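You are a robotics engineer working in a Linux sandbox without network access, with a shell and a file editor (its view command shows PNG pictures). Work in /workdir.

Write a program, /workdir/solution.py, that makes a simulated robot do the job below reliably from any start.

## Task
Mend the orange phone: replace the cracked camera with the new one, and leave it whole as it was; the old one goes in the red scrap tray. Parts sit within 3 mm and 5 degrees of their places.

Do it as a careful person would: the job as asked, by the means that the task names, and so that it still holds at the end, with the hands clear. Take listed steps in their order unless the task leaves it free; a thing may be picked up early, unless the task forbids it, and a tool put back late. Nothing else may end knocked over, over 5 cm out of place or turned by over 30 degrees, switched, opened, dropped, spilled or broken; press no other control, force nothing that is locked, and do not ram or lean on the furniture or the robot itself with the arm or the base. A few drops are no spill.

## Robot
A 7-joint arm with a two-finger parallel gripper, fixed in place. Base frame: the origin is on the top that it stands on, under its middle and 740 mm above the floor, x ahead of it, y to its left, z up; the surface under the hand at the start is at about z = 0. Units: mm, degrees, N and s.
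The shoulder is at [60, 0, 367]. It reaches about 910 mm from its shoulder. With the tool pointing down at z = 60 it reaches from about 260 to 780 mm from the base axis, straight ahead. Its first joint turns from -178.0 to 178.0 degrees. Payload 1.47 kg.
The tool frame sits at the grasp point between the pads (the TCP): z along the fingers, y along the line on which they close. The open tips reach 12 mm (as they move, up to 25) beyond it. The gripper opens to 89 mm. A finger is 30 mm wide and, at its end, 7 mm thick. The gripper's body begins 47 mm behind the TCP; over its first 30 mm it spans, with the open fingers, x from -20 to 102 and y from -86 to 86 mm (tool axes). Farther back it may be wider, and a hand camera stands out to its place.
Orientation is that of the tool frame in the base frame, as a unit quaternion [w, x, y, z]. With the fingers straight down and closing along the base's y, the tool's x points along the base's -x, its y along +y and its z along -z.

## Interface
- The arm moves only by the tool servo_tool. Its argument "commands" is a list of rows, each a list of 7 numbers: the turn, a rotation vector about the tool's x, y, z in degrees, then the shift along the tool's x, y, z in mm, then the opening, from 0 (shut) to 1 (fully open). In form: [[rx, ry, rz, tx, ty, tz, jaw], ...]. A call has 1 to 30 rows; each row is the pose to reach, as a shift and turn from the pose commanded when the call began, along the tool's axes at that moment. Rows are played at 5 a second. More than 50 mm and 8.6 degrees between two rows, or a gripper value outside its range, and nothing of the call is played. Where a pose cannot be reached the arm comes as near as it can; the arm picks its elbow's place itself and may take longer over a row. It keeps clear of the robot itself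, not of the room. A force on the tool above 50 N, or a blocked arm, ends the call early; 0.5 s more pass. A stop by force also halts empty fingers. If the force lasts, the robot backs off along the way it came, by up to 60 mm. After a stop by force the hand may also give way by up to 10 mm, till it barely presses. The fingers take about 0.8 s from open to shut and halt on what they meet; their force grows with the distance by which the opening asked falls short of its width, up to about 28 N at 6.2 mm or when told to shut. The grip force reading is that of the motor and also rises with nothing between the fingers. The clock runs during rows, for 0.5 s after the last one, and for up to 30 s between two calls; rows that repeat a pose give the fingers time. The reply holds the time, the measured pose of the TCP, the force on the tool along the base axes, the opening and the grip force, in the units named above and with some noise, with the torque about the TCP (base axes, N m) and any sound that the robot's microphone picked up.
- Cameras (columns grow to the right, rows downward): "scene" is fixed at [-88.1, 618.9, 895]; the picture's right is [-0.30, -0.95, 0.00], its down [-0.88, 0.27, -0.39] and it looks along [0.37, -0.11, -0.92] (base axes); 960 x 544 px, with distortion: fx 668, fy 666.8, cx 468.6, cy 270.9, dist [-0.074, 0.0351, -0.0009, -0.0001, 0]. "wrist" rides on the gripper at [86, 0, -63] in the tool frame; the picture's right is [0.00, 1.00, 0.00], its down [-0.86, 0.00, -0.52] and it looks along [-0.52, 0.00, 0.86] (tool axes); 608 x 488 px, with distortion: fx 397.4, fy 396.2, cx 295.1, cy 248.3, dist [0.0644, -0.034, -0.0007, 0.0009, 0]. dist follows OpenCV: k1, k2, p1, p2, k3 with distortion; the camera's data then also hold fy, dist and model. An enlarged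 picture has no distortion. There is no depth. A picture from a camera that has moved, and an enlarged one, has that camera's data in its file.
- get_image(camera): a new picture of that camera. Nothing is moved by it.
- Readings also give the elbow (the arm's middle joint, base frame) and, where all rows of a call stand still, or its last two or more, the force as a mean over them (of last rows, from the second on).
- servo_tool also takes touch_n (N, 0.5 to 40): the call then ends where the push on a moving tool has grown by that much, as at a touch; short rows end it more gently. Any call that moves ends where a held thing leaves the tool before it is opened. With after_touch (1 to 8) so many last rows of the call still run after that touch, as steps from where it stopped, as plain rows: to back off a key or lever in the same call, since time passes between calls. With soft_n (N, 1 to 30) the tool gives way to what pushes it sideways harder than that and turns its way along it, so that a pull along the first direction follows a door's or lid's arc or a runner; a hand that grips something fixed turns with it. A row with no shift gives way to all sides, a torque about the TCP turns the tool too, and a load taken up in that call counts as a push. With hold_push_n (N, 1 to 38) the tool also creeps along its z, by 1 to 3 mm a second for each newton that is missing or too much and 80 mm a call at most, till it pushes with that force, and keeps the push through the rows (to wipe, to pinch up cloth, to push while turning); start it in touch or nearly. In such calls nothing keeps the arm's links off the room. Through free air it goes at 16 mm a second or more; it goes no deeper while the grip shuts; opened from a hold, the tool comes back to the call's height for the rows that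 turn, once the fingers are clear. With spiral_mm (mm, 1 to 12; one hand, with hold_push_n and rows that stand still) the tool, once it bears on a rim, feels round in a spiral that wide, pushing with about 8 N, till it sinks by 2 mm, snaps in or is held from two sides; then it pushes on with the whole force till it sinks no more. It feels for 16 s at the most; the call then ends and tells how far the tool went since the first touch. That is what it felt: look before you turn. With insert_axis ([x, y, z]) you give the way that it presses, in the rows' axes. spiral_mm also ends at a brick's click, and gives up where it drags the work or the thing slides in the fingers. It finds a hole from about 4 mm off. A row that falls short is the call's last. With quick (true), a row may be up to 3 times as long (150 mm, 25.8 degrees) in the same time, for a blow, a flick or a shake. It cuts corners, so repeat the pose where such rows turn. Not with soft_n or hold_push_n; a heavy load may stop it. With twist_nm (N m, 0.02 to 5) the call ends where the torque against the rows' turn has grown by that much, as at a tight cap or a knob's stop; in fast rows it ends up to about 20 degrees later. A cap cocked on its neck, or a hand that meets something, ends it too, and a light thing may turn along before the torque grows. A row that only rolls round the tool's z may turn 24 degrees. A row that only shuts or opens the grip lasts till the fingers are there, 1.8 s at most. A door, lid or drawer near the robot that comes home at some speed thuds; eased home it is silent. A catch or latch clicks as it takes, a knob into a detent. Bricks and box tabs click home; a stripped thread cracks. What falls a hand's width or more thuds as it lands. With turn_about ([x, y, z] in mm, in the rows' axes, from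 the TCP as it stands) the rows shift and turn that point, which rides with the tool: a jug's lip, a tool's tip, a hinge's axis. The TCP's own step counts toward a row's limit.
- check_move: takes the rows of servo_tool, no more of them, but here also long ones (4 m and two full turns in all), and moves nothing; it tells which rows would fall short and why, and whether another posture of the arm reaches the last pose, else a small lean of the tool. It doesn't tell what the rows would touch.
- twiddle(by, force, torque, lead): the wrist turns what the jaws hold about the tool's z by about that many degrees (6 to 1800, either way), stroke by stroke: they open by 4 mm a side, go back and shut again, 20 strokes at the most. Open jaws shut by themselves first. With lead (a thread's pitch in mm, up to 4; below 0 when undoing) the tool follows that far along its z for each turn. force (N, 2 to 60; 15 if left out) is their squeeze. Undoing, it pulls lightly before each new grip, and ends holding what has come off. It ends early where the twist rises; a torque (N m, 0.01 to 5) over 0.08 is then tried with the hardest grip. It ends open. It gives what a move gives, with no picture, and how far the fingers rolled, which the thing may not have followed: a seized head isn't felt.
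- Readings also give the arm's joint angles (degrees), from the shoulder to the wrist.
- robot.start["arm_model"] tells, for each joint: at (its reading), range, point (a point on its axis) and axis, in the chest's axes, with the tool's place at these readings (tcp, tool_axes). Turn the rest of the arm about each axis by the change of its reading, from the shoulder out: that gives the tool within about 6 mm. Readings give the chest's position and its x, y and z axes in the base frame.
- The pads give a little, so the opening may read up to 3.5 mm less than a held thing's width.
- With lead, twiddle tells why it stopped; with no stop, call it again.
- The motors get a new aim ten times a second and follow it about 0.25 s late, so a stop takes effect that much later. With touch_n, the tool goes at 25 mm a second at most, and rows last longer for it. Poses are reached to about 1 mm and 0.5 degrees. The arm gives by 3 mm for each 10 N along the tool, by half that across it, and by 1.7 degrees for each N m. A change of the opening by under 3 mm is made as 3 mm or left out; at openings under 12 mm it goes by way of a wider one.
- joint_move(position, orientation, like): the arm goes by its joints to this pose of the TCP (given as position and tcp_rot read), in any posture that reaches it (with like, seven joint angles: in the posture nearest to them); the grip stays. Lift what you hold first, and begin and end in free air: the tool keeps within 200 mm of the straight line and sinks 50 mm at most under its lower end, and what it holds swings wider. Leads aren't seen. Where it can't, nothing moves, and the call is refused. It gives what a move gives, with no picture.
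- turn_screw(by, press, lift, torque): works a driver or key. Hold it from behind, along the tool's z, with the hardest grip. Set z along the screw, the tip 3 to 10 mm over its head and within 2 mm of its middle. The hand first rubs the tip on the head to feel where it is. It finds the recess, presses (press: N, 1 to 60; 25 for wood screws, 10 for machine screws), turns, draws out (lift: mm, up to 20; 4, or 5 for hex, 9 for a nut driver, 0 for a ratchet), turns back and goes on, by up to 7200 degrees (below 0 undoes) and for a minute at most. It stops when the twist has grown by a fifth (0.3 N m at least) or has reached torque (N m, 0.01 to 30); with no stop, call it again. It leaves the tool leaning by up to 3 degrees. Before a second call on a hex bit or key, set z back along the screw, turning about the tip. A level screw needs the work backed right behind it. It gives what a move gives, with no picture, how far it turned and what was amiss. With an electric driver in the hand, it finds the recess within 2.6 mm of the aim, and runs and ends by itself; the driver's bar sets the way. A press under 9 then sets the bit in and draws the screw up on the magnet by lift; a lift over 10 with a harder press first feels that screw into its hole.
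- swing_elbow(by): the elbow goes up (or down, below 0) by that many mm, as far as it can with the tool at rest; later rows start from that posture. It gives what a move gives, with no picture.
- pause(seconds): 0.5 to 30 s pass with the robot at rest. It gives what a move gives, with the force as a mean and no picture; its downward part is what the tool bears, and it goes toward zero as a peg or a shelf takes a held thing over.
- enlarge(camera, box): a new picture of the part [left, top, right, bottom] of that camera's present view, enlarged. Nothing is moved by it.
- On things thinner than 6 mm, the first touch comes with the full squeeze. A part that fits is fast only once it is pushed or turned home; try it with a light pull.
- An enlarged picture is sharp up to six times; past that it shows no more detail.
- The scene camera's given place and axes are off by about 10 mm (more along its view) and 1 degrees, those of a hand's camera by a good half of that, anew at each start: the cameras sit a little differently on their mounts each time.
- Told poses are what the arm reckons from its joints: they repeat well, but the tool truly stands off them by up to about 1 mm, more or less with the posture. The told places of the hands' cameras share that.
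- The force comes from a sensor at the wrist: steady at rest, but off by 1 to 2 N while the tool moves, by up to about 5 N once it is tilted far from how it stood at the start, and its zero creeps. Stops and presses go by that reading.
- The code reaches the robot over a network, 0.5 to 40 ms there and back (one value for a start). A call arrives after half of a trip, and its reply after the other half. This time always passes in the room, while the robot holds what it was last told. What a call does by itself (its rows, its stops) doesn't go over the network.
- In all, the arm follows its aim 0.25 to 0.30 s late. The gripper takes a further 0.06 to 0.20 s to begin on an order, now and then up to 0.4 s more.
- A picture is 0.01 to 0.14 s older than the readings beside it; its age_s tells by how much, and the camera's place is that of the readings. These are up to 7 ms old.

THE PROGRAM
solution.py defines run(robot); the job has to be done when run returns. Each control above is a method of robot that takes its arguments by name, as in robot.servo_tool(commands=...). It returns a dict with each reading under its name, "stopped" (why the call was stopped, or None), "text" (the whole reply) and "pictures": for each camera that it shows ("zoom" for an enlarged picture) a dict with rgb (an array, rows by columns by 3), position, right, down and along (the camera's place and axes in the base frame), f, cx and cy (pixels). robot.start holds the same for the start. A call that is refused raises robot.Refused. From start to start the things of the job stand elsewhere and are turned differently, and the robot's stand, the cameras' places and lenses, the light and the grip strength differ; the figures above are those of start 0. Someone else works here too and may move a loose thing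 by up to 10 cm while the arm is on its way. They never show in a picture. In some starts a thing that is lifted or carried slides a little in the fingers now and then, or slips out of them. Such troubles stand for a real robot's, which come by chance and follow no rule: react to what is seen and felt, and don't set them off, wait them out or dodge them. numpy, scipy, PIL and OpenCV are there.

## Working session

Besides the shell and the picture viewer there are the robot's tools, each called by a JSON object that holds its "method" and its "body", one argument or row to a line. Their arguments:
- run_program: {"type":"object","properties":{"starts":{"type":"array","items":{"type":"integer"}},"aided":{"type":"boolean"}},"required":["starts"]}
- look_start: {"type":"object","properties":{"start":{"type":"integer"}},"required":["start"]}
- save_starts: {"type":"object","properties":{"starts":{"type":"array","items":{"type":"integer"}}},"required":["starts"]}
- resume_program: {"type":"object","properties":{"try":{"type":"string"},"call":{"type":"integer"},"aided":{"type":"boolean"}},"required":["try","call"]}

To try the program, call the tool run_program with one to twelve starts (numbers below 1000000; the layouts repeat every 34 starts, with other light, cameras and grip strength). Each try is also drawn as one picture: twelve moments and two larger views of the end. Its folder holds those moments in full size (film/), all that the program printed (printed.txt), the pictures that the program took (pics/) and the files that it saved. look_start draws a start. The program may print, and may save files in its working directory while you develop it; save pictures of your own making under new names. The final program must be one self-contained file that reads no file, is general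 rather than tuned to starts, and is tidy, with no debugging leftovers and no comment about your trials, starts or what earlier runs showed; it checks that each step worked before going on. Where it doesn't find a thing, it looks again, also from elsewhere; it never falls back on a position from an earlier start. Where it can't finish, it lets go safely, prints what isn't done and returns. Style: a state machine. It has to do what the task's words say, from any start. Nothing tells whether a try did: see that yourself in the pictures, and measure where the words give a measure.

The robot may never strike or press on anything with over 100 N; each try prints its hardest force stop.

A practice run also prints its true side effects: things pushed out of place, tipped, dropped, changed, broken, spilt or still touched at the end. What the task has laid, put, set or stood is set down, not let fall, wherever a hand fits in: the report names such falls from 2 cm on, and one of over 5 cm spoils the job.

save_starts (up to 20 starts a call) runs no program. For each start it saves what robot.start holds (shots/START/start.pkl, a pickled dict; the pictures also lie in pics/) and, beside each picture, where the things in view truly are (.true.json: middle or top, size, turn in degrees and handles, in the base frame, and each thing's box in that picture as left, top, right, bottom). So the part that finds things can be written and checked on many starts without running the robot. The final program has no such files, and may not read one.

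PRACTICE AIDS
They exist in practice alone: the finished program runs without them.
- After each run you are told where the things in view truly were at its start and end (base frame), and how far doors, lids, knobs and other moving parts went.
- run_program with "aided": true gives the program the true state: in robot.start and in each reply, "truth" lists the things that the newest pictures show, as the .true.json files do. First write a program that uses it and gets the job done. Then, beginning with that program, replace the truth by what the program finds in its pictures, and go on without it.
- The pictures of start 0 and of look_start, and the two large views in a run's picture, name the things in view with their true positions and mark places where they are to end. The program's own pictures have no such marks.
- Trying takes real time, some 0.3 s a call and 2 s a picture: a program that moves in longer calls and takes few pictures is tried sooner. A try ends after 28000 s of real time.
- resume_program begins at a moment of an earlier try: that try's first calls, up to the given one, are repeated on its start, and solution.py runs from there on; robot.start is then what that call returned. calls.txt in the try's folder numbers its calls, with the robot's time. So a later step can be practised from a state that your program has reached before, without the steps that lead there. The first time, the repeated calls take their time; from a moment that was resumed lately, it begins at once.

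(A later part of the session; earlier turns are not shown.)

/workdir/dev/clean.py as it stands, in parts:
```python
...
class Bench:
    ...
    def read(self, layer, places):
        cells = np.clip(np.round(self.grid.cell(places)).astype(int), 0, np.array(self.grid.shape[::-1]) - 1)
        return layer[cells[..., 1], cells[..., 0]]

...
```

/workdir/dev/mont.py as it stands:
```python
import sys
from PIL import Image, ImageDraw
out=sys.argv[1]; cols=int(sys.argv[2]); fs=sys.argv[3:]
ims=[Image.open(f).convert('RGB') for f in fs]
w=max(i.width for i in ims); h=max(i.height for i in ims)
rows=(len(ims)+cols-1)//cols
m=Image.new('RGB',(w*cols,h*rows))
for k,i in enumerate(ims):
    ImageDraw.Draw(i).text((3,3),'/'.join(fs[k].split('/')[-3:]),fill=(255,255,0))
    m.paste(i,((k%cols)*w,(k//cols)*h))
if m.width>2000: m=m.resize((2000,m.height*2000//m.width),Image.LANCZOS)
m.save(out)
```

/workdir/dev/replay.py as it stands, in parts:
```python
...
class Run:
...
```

{"method": "run_program", "body": {
  "starts": [3,19,14,15,16,18,13,17],
  "aided": true
}}

```text
start 3: the program ran to its end; ended at 624 s after 474 calls; force stops 0; side effects: none; picture: runs/052_start3/film.png
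truly, at the start (base frame, mm): opened chassis middle [488.0, 106.0, 23.0], turned -135.0 degrees; rear shell middle [488.0, 106.0, 30.0], turned -135.0 degrees; new camera middle [436.0, 2.0, 4.0], turned -103.0 degrees; bumper case middle [488.0, 106.0, 31.0], turned -135.0 degrees; red scrap tray top [594.0, 18.0, 4.0], turned -123.0 degrees; repair leaflet middle [685.0, -119.0, 133.0], turned -135.0 degrees; scrap tray middle [594.0, 18.0, 8.0], turned -123.0 degrees
truly, at the end (base frame, mm): rear shell middle [488.0, 106.0, 30.0], turned -135.0 degrees; bumper case middle [488.0, 106.0, 31.0], turned -135.0 degrees; cracked camera middle [600.0, 11.0, 6.0], turned -90.0 degrees; red scrap tray top [594.0, 18.0, 4.0], turned -123.0 degrees; scrap tray middle [594.0, 18.0, 8.0], turned -123.0 degrees; repair leaflet middle [685.0, -119.0, 133.0], turned -135.0 degrees
calls 474 t 624.2 real 520

start 19: the program ran to its end; ended at 667 s after 516 calls; force stops 0; side effects: none; picture: runs/052_start19/film.png
truly, at the start (base frame, mm): opened chassis middle [594.0, 212.0, 23.0], turned -135.0 degrees; rear shell middle [594.0, 212.0, 30.0], turned -135.0 degrees; new camera middle [636.0, 379.0, 2.0], turned -136.0 degrees; bumper case middle [594.0, 212.0, 31.0], turned -135.0 degrees; red scrap tray top [460.0, 279.0, 4.0], turned -146.0 degrees; round cell middle [330.0, -76.0, 35.0], turned -85.0 degrees; round cell middle [293.0, -39.0, 35.0], turned -135.0 degrees; contact plate middle [380.0, -139.0, 19.0], turned -133.0 degrees; round cell middle [300.0, -105.0, 35.0], turned 15.0 degrees; round cell middle [264.0, -69.0, 35.0], turned -35.0 degrees; round cell middle [271.0, -135.0, 35.0], turned 115.0 degrees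; round cell middle [234.0, -98.0, 35.0], turned 65.0 degrees; repair leaflet middle [776.0, 26.0, 133.0], turned -130.0 degrees; round cell middle [241.0, -165.0, 35.0], turned -145.0 degrees; scrap tray middle [460.0, 279.0, 8.0], turned -146.0 degrees; round cell middle [204.0, -128.0, 35.0], turned 165.0 degrees
truly, at the end (base frame, mm): opened chassis middle [594.0, 212.0, 23.0], turned -135.0 degrees; rear shell middle [594.0, 212.0, 30.0], turned -135.0 degrees; bumper case middle [594.0, 212.0, 31.0], turned -135.0 degrees; cracked camera middle [460.0, 287.0, 6.0], turned -135.0 degrees; red scrap tray top [461.0, 279.0, 4.0], turned -146.0 degrees; scrap tray middle [461.0, 279.0, 8.0], turned -146.0 degrees; repair leaflet middle [776.0, 26.0, 133.0], turned -130.0 degrees; round cell middle [330.0, -76.0, 35.0], turned -85.0 degrees
calls 516 t 667.2 real 551

start 14: the program ran to its end; ended at 710 s after 551 calls; force stops 0; side effects: none; picture: runs/052_start14/film.png
truly, at the start (base frame, mm): opened chassis middle [453.0, 71.0, 23.0], turned -135.0 degrees; rear shell middle [453.0, 71.0, 30.0], turned -135.0 degrees; new camera middle [424.0, 176.0, 2.0], turned 52.0 degrees; bumper case middle [453.0, 71.0, 31.0], turned -135.0 degrees; red scrap tray top [594.0, 134.0, 4.0], turned -135.0 degrees; scrap tray middle [594.0, 134.0, 8.0], turned -135.0 degrees
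truly, at the end (base frame, mm): opened chassis middle [453.0, 71.0, 23.0], turned -135.0 degrees; rear shell middle [453.0, 71.0, 30.0], turned -135.0 degrees; bumper case middle [453.0, 71.0, 31.0], turned -135.0 degrees; cracked camera middle [583.0, 140.0, 6.0], turned -135.0 degrees; red scrap tray top [594.0, 134.0, 4.0], turned -135.0 degrees; scrap tray middle [594.0, 134.0, 8.0], turned -135.0 degrees; repair leaflet middle [571.0, -162.0, 133.0], turned -132.0 degrees
174 pull_off the fingers missed the cracked camera
calls 551 t 709.7 real 617

start 15: the program ran to its end; ended at 610 s after 481 calls; force stops 0; side effects: none; picture: runs/052_start15/film.png
truly, at the start (base frame, mm): opened chassis middle [594.0, 212.0, 23.0], turned -135.0 degrees; rear shell middle [594.0, 212.0, 30.0], turned -135.0 degrees; new camera middle [556.0, 119.0, 4.0], turned -111.0 degrees; bumper case middle [594.0, 212.0, 31.0], turned -135.0 degrees; red scrap tray top [699.0, 278.0, 4.0], turned -106.0 degrees; scrap tray middle [699.0, 278.0, 8.0], turned -106.0 degrees; repair leaflet middle [723.0, -24.0, 133.0], turned -123.0 degrees
truly, at the end (base frame, mm): opened chassis middle [594.0, 212.0, 23.0], turned -135.0 degrees; rear shell middle [594.0, 212.0, 30.0], turned -135.0 degrees; bumper case middle [594.0, 212.0, 31.0], turned -135.0 degrees; cracked camera middle [693.0, 278.0, 6.0], turned -134.0 degrees; red scrap tray top [700.0, 278.0, 4.0], turned -106.0 degrees; scrap tray middle [700.0, 278.0, 8.0], turned -106.0 degrees; repair leaflet middle [723.0, -24.0, 133.0], turned -123.0 degrees
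calls 481 t 610.0 real 499

start 16: the program ran to its end; ended at 351 s after 270 calls; force stops 0; side effects: none; picture: runs/052_start16/film.png
truly, at the start (base frame, mm): rear shell middle [523.0, 141.0, 30.0], turned -135.0 degrees; new camera middle [701.0, 209.0, 2.0], turned 119.0 degrees; bumper case middle [523.0, 141.0, 31.0], turned -135.0 degrees; red scrap tray top [443.0, 286.0, 4.0], turned -2.0 degrees; scrap tray middle [443.0, 286.0, 8.0], turned -2.0 degrees; repair leaflet middle [655.0, -106.0, 133.0], turned -142.0 degrees; round cell middle [223.0, -110.0, 35.0], turned -135.0 degrees; round cell middle [259.0, -146.0, 35.0], turned -85.0 degrees; round cell middle [193.0, -139.0, 35.0], turned -35.0 degrees; round cell middle [230.0, -176.0, 35.0], turned 15.0 degrees
truly, at the end (base frame, mm): opened chassis middle [523.0, 141.0, 23.0], turned -135.0 degrees; customer board middle [550.0, 115.0, 26.0], turned -135.0 degrees; lower board middle [489.0, 175.0, 26.0], turned -135.0 degrees; fitted battery middle [516.0, 149.0, 28.0], turned -135.0 degrees; lens bracket middle [443.0, -45.0, 5.0], turned -135.0 degrees; top shield middle [507.0, -3.0, 7.0], turned -135.0 degrees; speaker box middle [489.0, 175.0, 29.0], turned -135.0 degrees; new camera middle [701.0, 209.0, 2.0], turned 119.0 degrees; second camera middle [557.0, 107.0, 29.0], turned -135.0 degrees; chip can middle [550.0, 131.0, 29.0], turned -135.0 degrees; bumper case middle [431.0, 63.0, 8.0], turned -136.0 degrees; cracked camera middle [441.0, 279.0, 6.0], turned -135.0 degrees; red scrap tray top [443.0, 286.0, 4.0], turned -2.0 degrees; scrap tray middle [443.0, 286.0, 8.0], turned -2.0 degrees; repair leaflet middle [655.0, -106.0, 133.0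], turned -142.0 degrees
220 pick_up a finger met something beside the new camera
246 pick_up a finger met something beside the new camera
270 pick_up a finger met something beside the new camera
debug stop
calls 270 t 351.4 real 273

start 18: the program ran to its end; ended at 700 s after 548 calls; force stops 0; side effects: none; picture: runs/052_start18/film.png
truly, at the start (base frame, mm): opened chassis middle [220.0, 520.0, 23.0], turned -90.0 degrees; rear shell middle [220.0, 520.0, 30.0], turned -90.0 degrees; new camera middle [100.0, 463.0, 2.0], turned 91.0 degrees; bumper case middle [220.0, 520.0, 31.0], turned -90.0 degrees; red scrap tray top [290.0, 642.0, 4.0], turned -127.0 degrees; scrap tray middle [290.0, 642.0, 8.0], turned -127.0 degrees
truly, at the end (base frame, mm): opened chassis middle [220.0, 520.0, 23.0], turned -90.0 degrees; rear shell middle [220.0, 520.0, 30.0], turned -90.0 degrees; bumper case middle [220.0, 520.0, 31.0], turned -90.0 degrees; cracked camera middle [299.0, 634.0, 6.0], turned -90.0 degrees; red scrap tray top [290.0, 642.0, 4.0], turned -127.0 degrees; scrap tray middle [290.0, 642.0, 8.0], turned -127.0 degrees; repair leaflet middle [495.0, 474.0, 133.0], turned -92.0 degrees
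231 seat a move was cut short (stopped in row 4: the held thing left the tool; the commanded pose is now the measured one)
calls 548 t 699.8 real 590

start 13: the program ran to its end; ended at 684 s after 544 calls; force stops 0; side effects: none; picture: runs/052_start13/film.png
truly, at the start (base frame, mm): opened chassis middle [354.0, -594.0, 23.0], turned 135.0 degrees; rear shell middle [354.0, -594.0, 30.0], turned 135.0 degrees; new camera middle [283.0, -583.0, 7.0], turned 157.0 degrees; bumper case middle [354.0, -594.0, 31.0], turned 135.0 degrees; red scrap tray top [450.0, -500.0, 4.0], turned 123.0 degrees; scrap tray middle [450.0, -500.0, 8.0], turned 123.0 degrees; round cell middle [103.0, -293.0, 35.0], turned 135.0 degrees; round cell middle [73.0, -264.0, 35.0], turned -125.0 degrees; round cell middle [43.0, -234.0, 35.0], turned -25.0 degrees; repair leaflet middle [159.0, -733.0, 133.0], turned 142.0 degrees
truly, at the end (base frame, mm): opened chassis middle [354.0, -594.0, 23.0], turned 135.0 degrees; rear shell middle [354.0, -594.0, 30.0], turned 135.0 degrees; bumper case middle [354.0, -594.0, 31.0], turned 135.0 degrees; cracked camera middle [456.0, -496.0, 6.0], turned 135.0 degrees; red scrap tray top [450.0, -501.0, 4.0], turned 123.0 degrees; scrap tray middle [450.0, -501.0, 8.0], turned 123.0 degrees; repair leaflet middle [159.0, -733.0, 133.0], turned 142.0 degrees
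calls 544 t 683.6 real 556

start 17: the program ran to its end; ended at 709 s after 539 calls; force stops 0; side effects: none; picture: runs/052_start17/film.png
truly, at the start (base frame, mm): opened chassis middle [523.0, 141.0, 23.0], turned -135.0 degrees; rear shell middle [523.0, 141.0, 30.0], turned -135.0 degrees; new camera middle [533.0, 38.0, 2.0], turned 152.0 degrees; bumper case middle [523.0, 141.0, 31.0], turned -135.0 degrees; red scrap tray top [637.0, 200.0, 4.0], turned 179.0 degrees; repair leaflet middle [676.0, -52.0, 133.0], turned -132.0 degrees; scrap tray middle [637.0, 200.0, 8.0], turned 179.0 degrees
truly, at the end (base frame, mm): opened chassis middle [523.0, 141.0, 23.0], turned -135.0 degrees; rear shell middle [523.0, 141.0, 30.0], turned -134.0 degrees; bumper case middle [523.0, 141.0, 31.0], turned -135.0 degrees; cracked camera middle [634.0, 190.0, 6.0], turned -135.0 degrees; red scrap tray top [638.0, 200.0, 4.0], turned 179.0 degrees; scrap tray middle [638.0, 200.0, 8.0], turned 179.0 degrees; repair leaflet middle [676.0, -52.0, 133.0], turned -132.0 degrees
calls 539 t 708.8 real 566
```

```bash
cd /workdir; echo == 16; sed -n '/^fetch new camera/,$p' runs/052_start16/log.txt | cut -c1-200 | head -8; echo == 14;  sed -n '/^pull_off cracked/,/^scrap/p' runs/052_start14/log.txt | cut -c1-200 | head -22; echo == 18; grep -B6 -A16 '^!!' runs/052_start18/log.txt | cut -c1-200;  python3 dev/mont.py /tmp/m1.png 2 runs/052_start16/pics/000_scene.png runs/052_start16/film/11*.png
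```

```text
== 16
fetch new camera call 206 t 267.9
    inspect_camera 212 [ 77.3 173.9   4.4] -> [ 77.6 173.7   4.4   0.    0.   74.5] up truth [ 76.8 170.3   2. ] top 5.0 yaw -105.9 tilt 0
pick_up new camera call 212 t 273.0
    refit 216 [ 77.4 172.3   4.4   0.    0.  -15.4] share 1.00 moved [ 0.2 -1.4 -0.   0.   0.   0.1] truth [ 76.8 170.3   2. ] top 5.0 yaw -105.9 tilt 0
     # 220 {'touch_n': 3} [ 79.  178.6  30.6] F [-0.5 -0.1  1.2] w 19.1  stopped in row 3: touch
!! 220 a finger met something beside the new camera
recover new camera call 220 t 284.4
    jig [ 1.6 -0.9 -0.  -0.1] [  33.   25.  -15.  125.   12.   31. -126.]
== 14
pull_off cracked camera call 164 t 211.0
    refit 168 [48.7 15.  30.7  0.   0.   0. ] share 0.98 moved [ 0.7 -0.  -0.   0.   0.   0. ] truth [49.3 14.5 29.1] top 31.0 yaw 0.1 tilt 0
     # 172 {'touch_n': 3} [47.9 21.  54.7] F [ 0.6 -0.2  1. ] w 17.6  stopped in row 3: touch
!! 174 the fingers missed the cracked camera
recover cracked camera call 174 t 223.8
     # 177 {} [48.3 20.8 56.1] F [ 0.5 -0.4  1.1] w 0.0  stopped in row 3: the held thing left the tool
    release 179 [48.1 15.1 30.9  0.   0.   0. ]
    jig [ 0.2 -0.1 -0.  -0. ] [  30.   13.  -18.  145.   10.   23. -131.]
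    survey 190 tray [ 52.8 141.5  16.3   0.   -0.   -0.3]
pull_off cracked camera call 190 t 246.8
    refit 194 [48.6 15.1 30.7  0.   0.  -0. ] share 1.00 moved [ 0.6  0.1 -0.   0.   0.  -0. ] truth [49.1 14.6 29.1] top 31.0 yaw 0.1 tilt 0
     # 199 {'touch_n': 3} [48.6 21.5 52.8] F [0.7 0.1 1. ] w 17.6  stopped in row 3: touch
     # 200 {} [49.2 21.5 53.3] F [ 1.4 -0.9  1.3] w 12.8 pop 
    grip 201 tool [49.2 21.5 53.3] head 90 w 12.8 hold [-6.3 -0.5 22.7]
    refit 203 [48.4 15.1 30.7 -0.  -0.   0.5] share 0.99 moved [-0.2  0.   0.  -0.  -0.   0.5] truth [49.1 14.6 29.1] top 32.0 yaw 0.1 tilt 0
scrap cracked camera call 204 t 264.0
== 18
    refit 217 [-119.9  -56.3    4.2    0.     0.     1.2] share 1.00 moved [-0.4 -0.1 -0.2  0.   0.   0.1] truth [-120.6  -56.3    1.9] top 5.0 yaw -178.9 tilt 0
     # 222 {'touch_n': 3} [-119.6  -50.5   25.2] F [ 0.1 -0.1  0.2] w 19.4  stopped in row 3: touch
    grip 225 tool [-119.5  -50.6   26.1] head 91 w 13.0 hold [-5.6 -0.5 21.8]
seat new camera call 226 t 289.3
    jig [-0.3 -0.2 -0.1 -0. ] [ 98.  43. -26. 107.  30.  37. -37.]
     # 231 {} [35.  17.6 68.3] F [0.6 0.  0.1] w 0.0  stopped in row 4: the held thing left the tool
!! 231 a move was cut short (stopped in row 4: the held thing left the tool; the commanded pose is now the measured one)
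recover new camera call 231 t 296.8
    release 234 [34.6 12.1 34.9  0.   0.   0.2]
    jig [-0.1  0.4  0.2  0. ] [ 102.   36.  -30.  111.   28.   40. -125.]
    survey 243 tray [ 72.7 123.5  15.6   0.    0.  -37.4]
fetch new camera call 243 t 314.3
    inspect_camera 249 [34.6 12.1 34.9] -> [11.9  5.  36.   0.   0.  -2. ] up truth [10.7  5.8 33.8] top 37.0 yaw 178.1 tilt 0
pick_up new camera call 249 t 319.1
    refit 253 [11.8  5.1 35.9  0.  -0.  -1.6] share 0.99 moved [-0.1  0.1 -0.1  0.   0.   0.4] truth [10.7  5.8 33.8] top 37.0 yaw 178.1 tilt 0
     # 258 {'touch_n': 3} [10.8 10.9 56.9] F [ 0.5  0.1 -0.2] w 19.1  stopped in row 3: touch
    grip 261 tool [12.3 10.6 58.1] head 88 w 13.0 hold [-5.6 -0.3 22.1]
seat new camera call 262 t 335.2
    jig [ 0.1 -0.2  0.  -0. ] [109.  49. -40. 105.  45.  43. -45.]
    refit 269 [48.2 13.9 45.4  0.2  0.1 -0.8] share 0.97 moved [ 0.4 -0.9 -0.   0.3  0.  -0.8] truth [47.5 15.1 43.8] top 46.0 yaw -179.8 tilt 0
     # 276 {'touch_n': 2.5} [48.8 21.2 53.9] F [0.4 0.1 0.9] w 13.0  stopped in row 3: touch
    insert 276 home [48.7 20.4 52.8] 90.7 at [48.8 21.2 53.9] 91.0 True
     # 277 {'hold_push_n': 8, 'soft_n': 2} [48.6 21.  52.8] F [-0.7 -1.3  6.2] w 13.0 snap 
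```

View /tmp/m1.png

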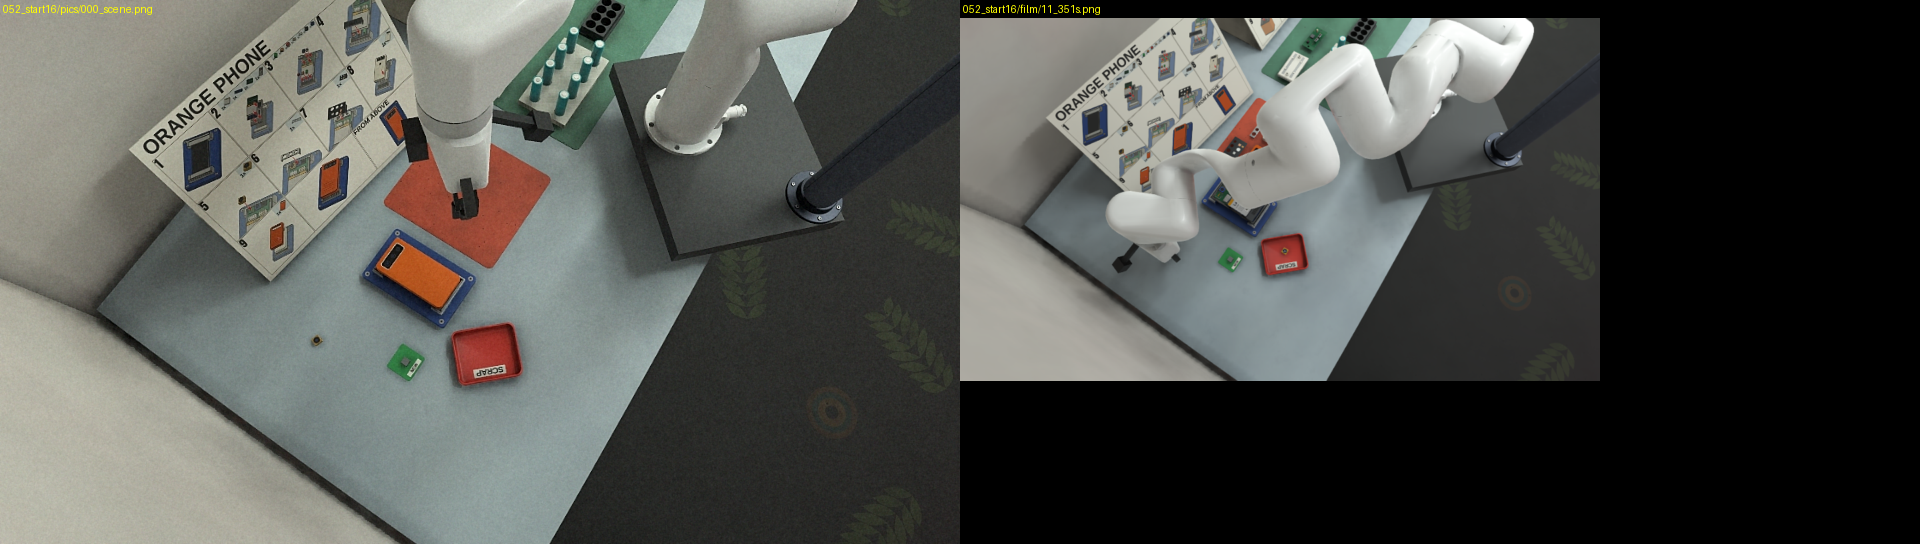

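```bash
cd /workdir; sed -n '/^fetch new camera/,$p' runs/052_start16/log.txt | cut -c1-200 | tail -n +9; grep -E ' jig |cracked|grip' runs/052_start16/log.txt | cut -c1-150| head -20; cat > /tmp/a.py <<'EOF'
exec(open('/workdir/dev/replay.py').read())
r=Run('052_start16',True)
EOF
python3 /tmp/a.py; F=$(ls runs/052_start16/pics/*zoom.png | tail -1); python3 - <<EOF
from PIL import Image
a=Image.open('runs/052_start16/film.png'); print(a.size)
w,h=a.size; a.crop((0,int(h*0.55),w,h)).save('/tmp/p.png')
EOF
python3 dev/mont.py /tmp/m1.png 1 /tmp/p.png $F
```

```text
    survey 232 tray [-159.7   45.9   16.1    0.    -0.   132.9]
fetch new camera call 232 t 302.7
    inspect_camera 238 [ 77.6 173.7   4.4] -> [ 76.8 173.8   4.4   0.    0.   74.4] up truth [ 74.9 171.3   2. ] top 5.0 yaw -105.8 tilt 0
pick_up new camera call 238 t 307.7
    refit 242 [ 76.7 172.8   4.3   0.   -0.  -15.5] share 1.00 moved [ 0.1 -1.  -0.1  0.   0.   0.1] truth [ 74.9 171.3   2. ] top 5.0 yaw -105.8 tilt 0
     # 246 {'touch_n': 3} [ 78.7 178.4  30.5] F [-0.7 -0.3  1.3] w 19.4  stopped in row 3: touch
!! 246 a finger met something beside the new camera
recover new camera call 246 t 319.2
    jig [-1.3  0.6 -0.1  0. ] [  62.   34.  -44.  123.   39.   38. -144.]
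    survey 256 tray [-163.8   47.2   15.4   -0.     0.   133. ]
fetch new camera call 256 t 335.1
    inspect_camera 262 [ 76.8 173.8   4.4] -> [ 77.5 173.9   4.4   0.    0.   74.4] up truth [ 76.3 170.6   2.1] top 5.0 yaw -105.9 tilt 0
pick_up new camera call 262 t 340.1
    refit 266 [ 77.2 172.1   4.4   0.    0.  -15.4] share 1.00 moved [ 0.2 -1.9 -0.   0.   0.   0.2] truth [ 76.3 170.6   2.1] top 5.0 yaw -105.9 tilt 0
     # 270 {'touch_n': 3} [ 79.4 178.1  30.7] F [-0.4  0.   0.9] w 19.1  stopped in row 2: touch
!! 270 a finger met something beside the new camera
    jig [-1.   0.7 -0.  -0. ] [  50.   29.  -32.  124.   27.   34. -136.]
    jig [ 0.   0.1 -0.1 -0. ] [  51.   29.  -32.  124.   28.   34. -137.]
    jig [-0.1 -0.2  0.   0. ] [  51.   29.  -32.  124.   28.   34. -136.]
    grip 65 tool [ 0.6 -0.3 47.8] head 180 w 61.9 hold [-0.1  0.3 11.8]
    jig [-0.2  0.1  0.   0. ] [  58.   32.  -40.  124.   35.   36. -142.]
    grip 93 tool [-0.1 -0.1 49. ] head 180 w 58.0 hold [-0.2  0.2 14.9]
    jig [ 0.7 -0.3 -0.  -0. ] [  41.   26.  -22.  125.   19.   32. -131.]
    grip 121 tool [37.5 -0.7 50.8] head 180 w 54.0 hold [ 0.4  0.3 17.8]
    jig [-0.3  0.2  0.3  0.1] [  42.   26.  -23.  125.   19.   32. -131.]
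    grip 148 tool [49.1  0.  52.9] head 180 w 47.9 hold [ 0.4 -0.5 20.7]
    jig [ 0.9 -0.5 -0.2 -0.1] [  31.   25.  -12.  125.   10.   31. -124.]
pull_off cracked camera call 165 t 211.3
    grip 174 tool [48.2 20.7 56.8] head 90 w 13.0 hold [-6.4  0.4 26.2]
scrap cracked camera call 177 t 226.6
    jig [-1.5  0.7  0.2  0. ] [  58.   32.  -40.  124.   35.   36. -142.]
fetch cracked camera call 192 t 252.7
    jig [-0.3  0.3 -0.1  0. ] [  68.   38.  -51.  122.   46.   42. -149.]
    jig [ 1.6 -0.9 -0.  -0.1] [  33.   25.  -15.  125.   12.   31. -126.]
    jig [-1.3  0.6 -0.1  0. ] [  62.   34.  -44.  123.   39.   38. -144.]
052_start16 error [-0.44 -6.65 -0.54  0.28  0.14 -0.19] jig [-8.59 -0.13  0.    0.    0.    0.14] share 0.89
(1280, 1000)
```

View /tmp/m1.png

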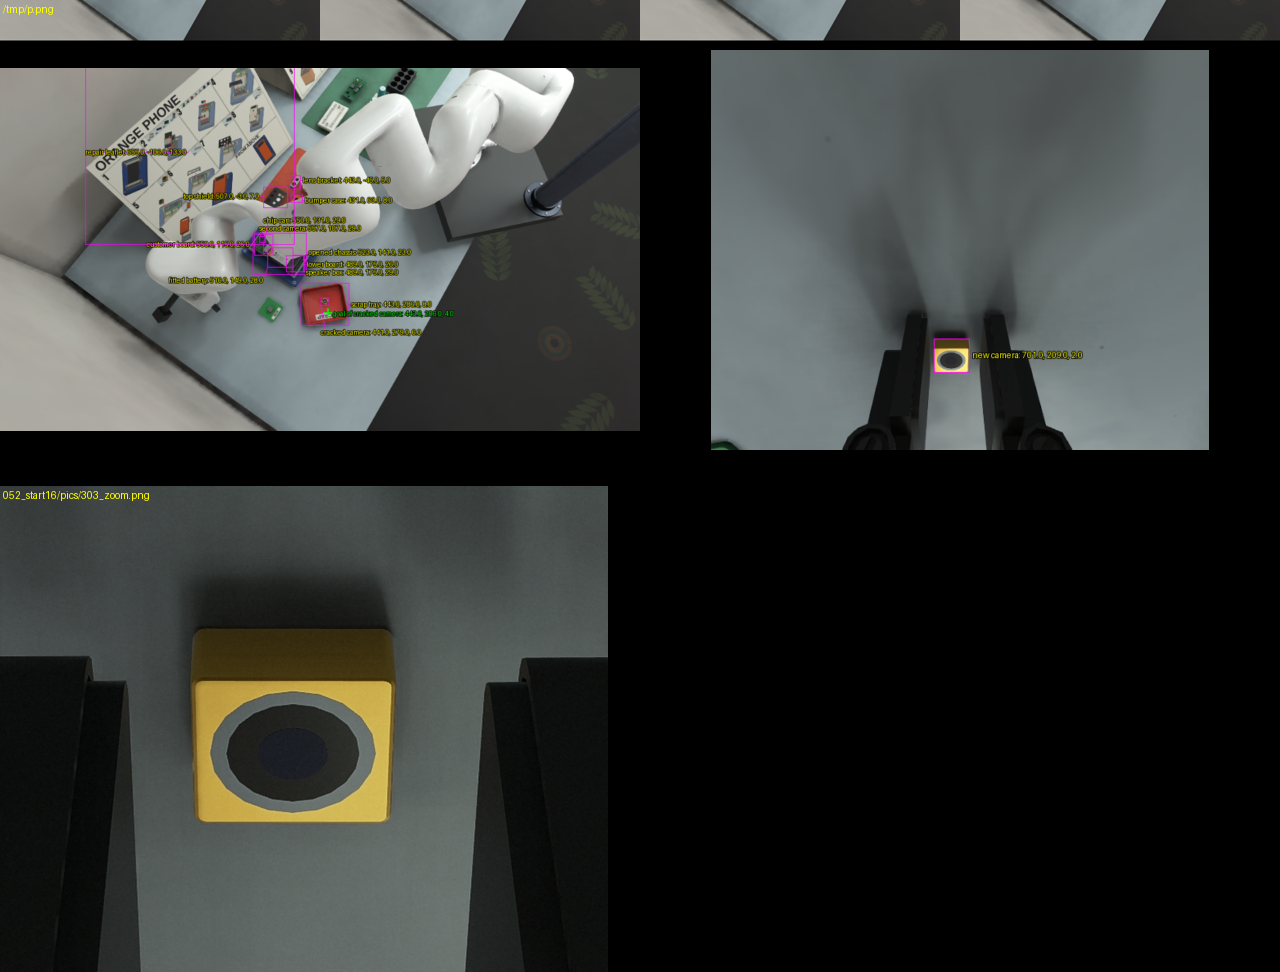

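```bash
cd /workdir; wc -l dev/*.py; ls
```

```text
   175 dev/bench.py
  1562 dev/clean.py
   166 dev/core.py
    70 dev/debug.py
    15 dev/drops.py
    19 dev/e1.py
    22 dev/e2.py
    27 dev/e3.py
    25 dev/e4.py
    20 dev/e5.py
   170 dev/hand.py
   782 dev/job.py
   338 dev/job_old.py
   120 dev/lib.py
    12 dev/mont.py
    25 dev/off.py
    34 dev/replay.py
     5 dev/sub.py
    16 dev/t1.py
    14 dev/t2.py
    15 dev/t3.py
     9 dev/t4.py
    17 dev/t5.py
    27 dev/t6.py
    13 dev/tab.py
   269 dev/vis.py
  3967 total
__pycache__
dev
pics
runs
shots
solution.py
start0
```

```bash
cd /workdir; cat dev/hand.py
```

```text
# ---------------------------------------------------------------- motion

class Trouble(Exception):
    """A step did not work; the state machine decides what comes next."""


class Hand:
    """Moves the tool. Poses are given in the working frame."""

    def __init__(self, robot):
        self.robot = robot
        self.reading = robot.start
        self.frame = np.eye(4)
        self.opening = OPEN
        self.sounds = ""

    @property
    def pose(self):
        return inverse(self.frame) @ tool_pose(self.reading)

    @property
    def height(self):
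        return self.pose[2, 3]

    @property
    def width(self):
        return self.reading["width"]

    @property
    def force(self):
        return np.asarray(self.reading.get("mean force", self.reading["contact_force"])) @ self.frame[:3, :3]

    def heard(self, sound):
        return sound in self.sounds

    def snapped(self):
        """Whether the last sound was that of a part going home."""
        return self.sounds.rfind("snap") > self.sounds.rfind("pop")

    def play(self, steps, **options):
        """Plays rows of (turn, shift) along the tool's axes; tells why they were cut short."""
        jaw = float(np.clip(self.opening / OPEN, 0, 1))
        rows = [[*map(float, step), jaw] for step in steps]
        self.reading = self.robot.servo_tool(commands=rows, **options)
        self.sounds += str(self.reading.get("heard", ""))
        return self.reading["stopped"]

    def rest(self, rows=2, **options):
        return self.play(np.zeros((rows, 6)), **options)

    def set_opening(self, opening, rows=2):
        self.opening = min(opening, OPEN)
        self.rest(rows)

    def close(self, opening):
        """Closes the fingers and waits until they stand still."""
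        self.opening = opening
        for _ in range(6):
            before = self.width
            if not self.rest(2) and abs(self.width - before) < 0.4:
                return

    def offset_to(self, goal):
        offset = inverse(self.pose) @ goal
        return np.r_[turn_of(offset), offset[:3, 3]]

    def move(self, goal, step=40.0, **options):
        """Goes straight to a pose, in as many calls as that takes."""
        while True:
            offset = self.offset_to(goal)
            turn = 7.5 if np.hypot(*offset[:2]) > 2 else 8.2
            count = int(max(1, np.ceil(np.linalg.norm(offset[3:]) / step), np.ceil(np.linalg.norm(offset[:3]) / turn)))
            shares = np.arange(1, count + 1) / count
            if count > 1:
                shares = np.r_[0.4 / count, shares[:-1], 1 - 0.4 / count, 1]
            stopped = self.play(np.outer(shares[:30], offset), **options)
            if stopped or len(shares) <= 30:
                return stopped

    def shift(self, by, step=40.0, **options):
        return self.move(moved(self.pose, by), step, **options)

    def settle(self, goal, within=0.25, tries=7):
        """Creeps up on a pose until the measured pose agrees with it."""
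        for attempt in range(tries):
            offset = self.offset_to(goal)
            if np.hypot(*offset[3:5]) < within and abs(offset[5]) < 2 * within and np.abs(offset[:3]).max() < within:
                return
            if np.linalg.norm(offset[3:]) > 3 or np.linalg.norm(offset[:3]) > 2:
                self.move(goal, 20)
            else:
                self.play([0.65 * offset] * 2)

    def touch_down(self, depth, force=2.5, step=1.0):
        """Sinks by up to depth; true if something was met on the way."""
        down = self.pose[:3, :3].T @ [0, 0, -1]
        while depth > 1e-6:
            count = int(min(30, np.ceil(depth / step)))
            stretch = min(depth, count * step)
            if self.play([np.r_[0, 0, 0, down * stretch * k / count] for k in range(1, count + 1)], touch_n=force):
                return True
            depth -= stretch
        return False

    def sink(self, goal, force=2.5):
        """Sinks to a pose, steering to stay straight above it; true if something was met on the way."""
        for _ in range(20):
            if self.height < goal[2, 3] + 0.5:
                break
            offset = self.offset_to(moved(goal, (0, 0, max(self.height - goal[2, 3] - 3, 0))))
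            offset[:5] *= 0.6
            if self.play(np.outer((0.4, 0.7, 1), offset), touch_n=force):
                return True
        return False

    def unload(self):
        """Lets a push die away, so that the hand does not jump when the grip opens."""
        self.rest(3)
        for _ in range(10):
            if np.abs(self.force).max() < 3.5:
                return
            self.play([np.r_[0, 0, 0, self.force @ self.pose[:3, :3] * (0.17, 0.17, 0.24)]] * 4)

    def bearing(self, pose):
        x, y, _ = apply(self.frame, pose[:3, 3]) - SHOULDER
        return float(np.degrees(np.arctan2(y, x)))

    def wrist_angle(self, pose):
        """About what the last joint reads with the tool at this pose."""
        return wrap(self.bearing(pose) - yaw_of(self.frame @ pose))

    def reaches(self, pose):
        wrist = apply(self.frame @ pose, (0, 0, -247)) - SHOULDER
        return np.hypot(*wrist[:2]) > 240 and np.linalg.norm(wrist) < 708 and abs(self.wrist_angle(pose)) < 166

    def go(self, goal, step=40.0):
        """A move through free air."""
        stopped = self.move(goal, step)
        if stopped:
            raise Trouble(f"a move was cut short ({stopped})")

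    def rise(self, level, step=15.0):
        if self.height < level - 1.5:
            self.go(moved(self.pose, (0, 0, level - self.height)), step)

    def route(self, goal, spacing):
        """Poses on the way to a goal, at most so many degrees apart, turning the way that the wrist allows."""
        start = self.pose
        turn = wrap(self.bearing(goal) - self.bearing(start)) + self.reading["joint angles"][6] - self.wrist_angle(goal)
        turn += wrap(yaw_of(goal) - yaw_of(start) - turn)
        shares = np.linspace(0, 1, int(abs(turn) // spacing) + 2)[1:-1]
        return [placed(flat(0, 0, 0, share * turn) @ start, start[:3, 3] + share * (goal - start)[:3, 3])
                for share in shares] + [goal]

    def travel(self, goal, step=40.0):
        for pose in self.route(goal, 140):
            self.go(pose, step)

    def is_twisted(self):
        joints = self.reading["joint angles"]
        return max(abs(joints[2]), abs(joints[4]), abs(joints[6] - self.wrist_angle(self.pose))) > 45

    def unwind(self, goal):
        """Goes to a pose high over the bench and takes up the posture with the elbow on top."""
        pose = self.frame @ goal
        x, y, z, w = Rotation.from_matrix(pose[:3, :3]).as_quat()
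        self.reading = self.robot.joint_move(position=pose[:3, 3].tolist(), orientation=[w, x, y, z],
                                             like=[self.bearing(goal), 10, 0, 100, 0, 70, self.wrist_angle(goal)])
```

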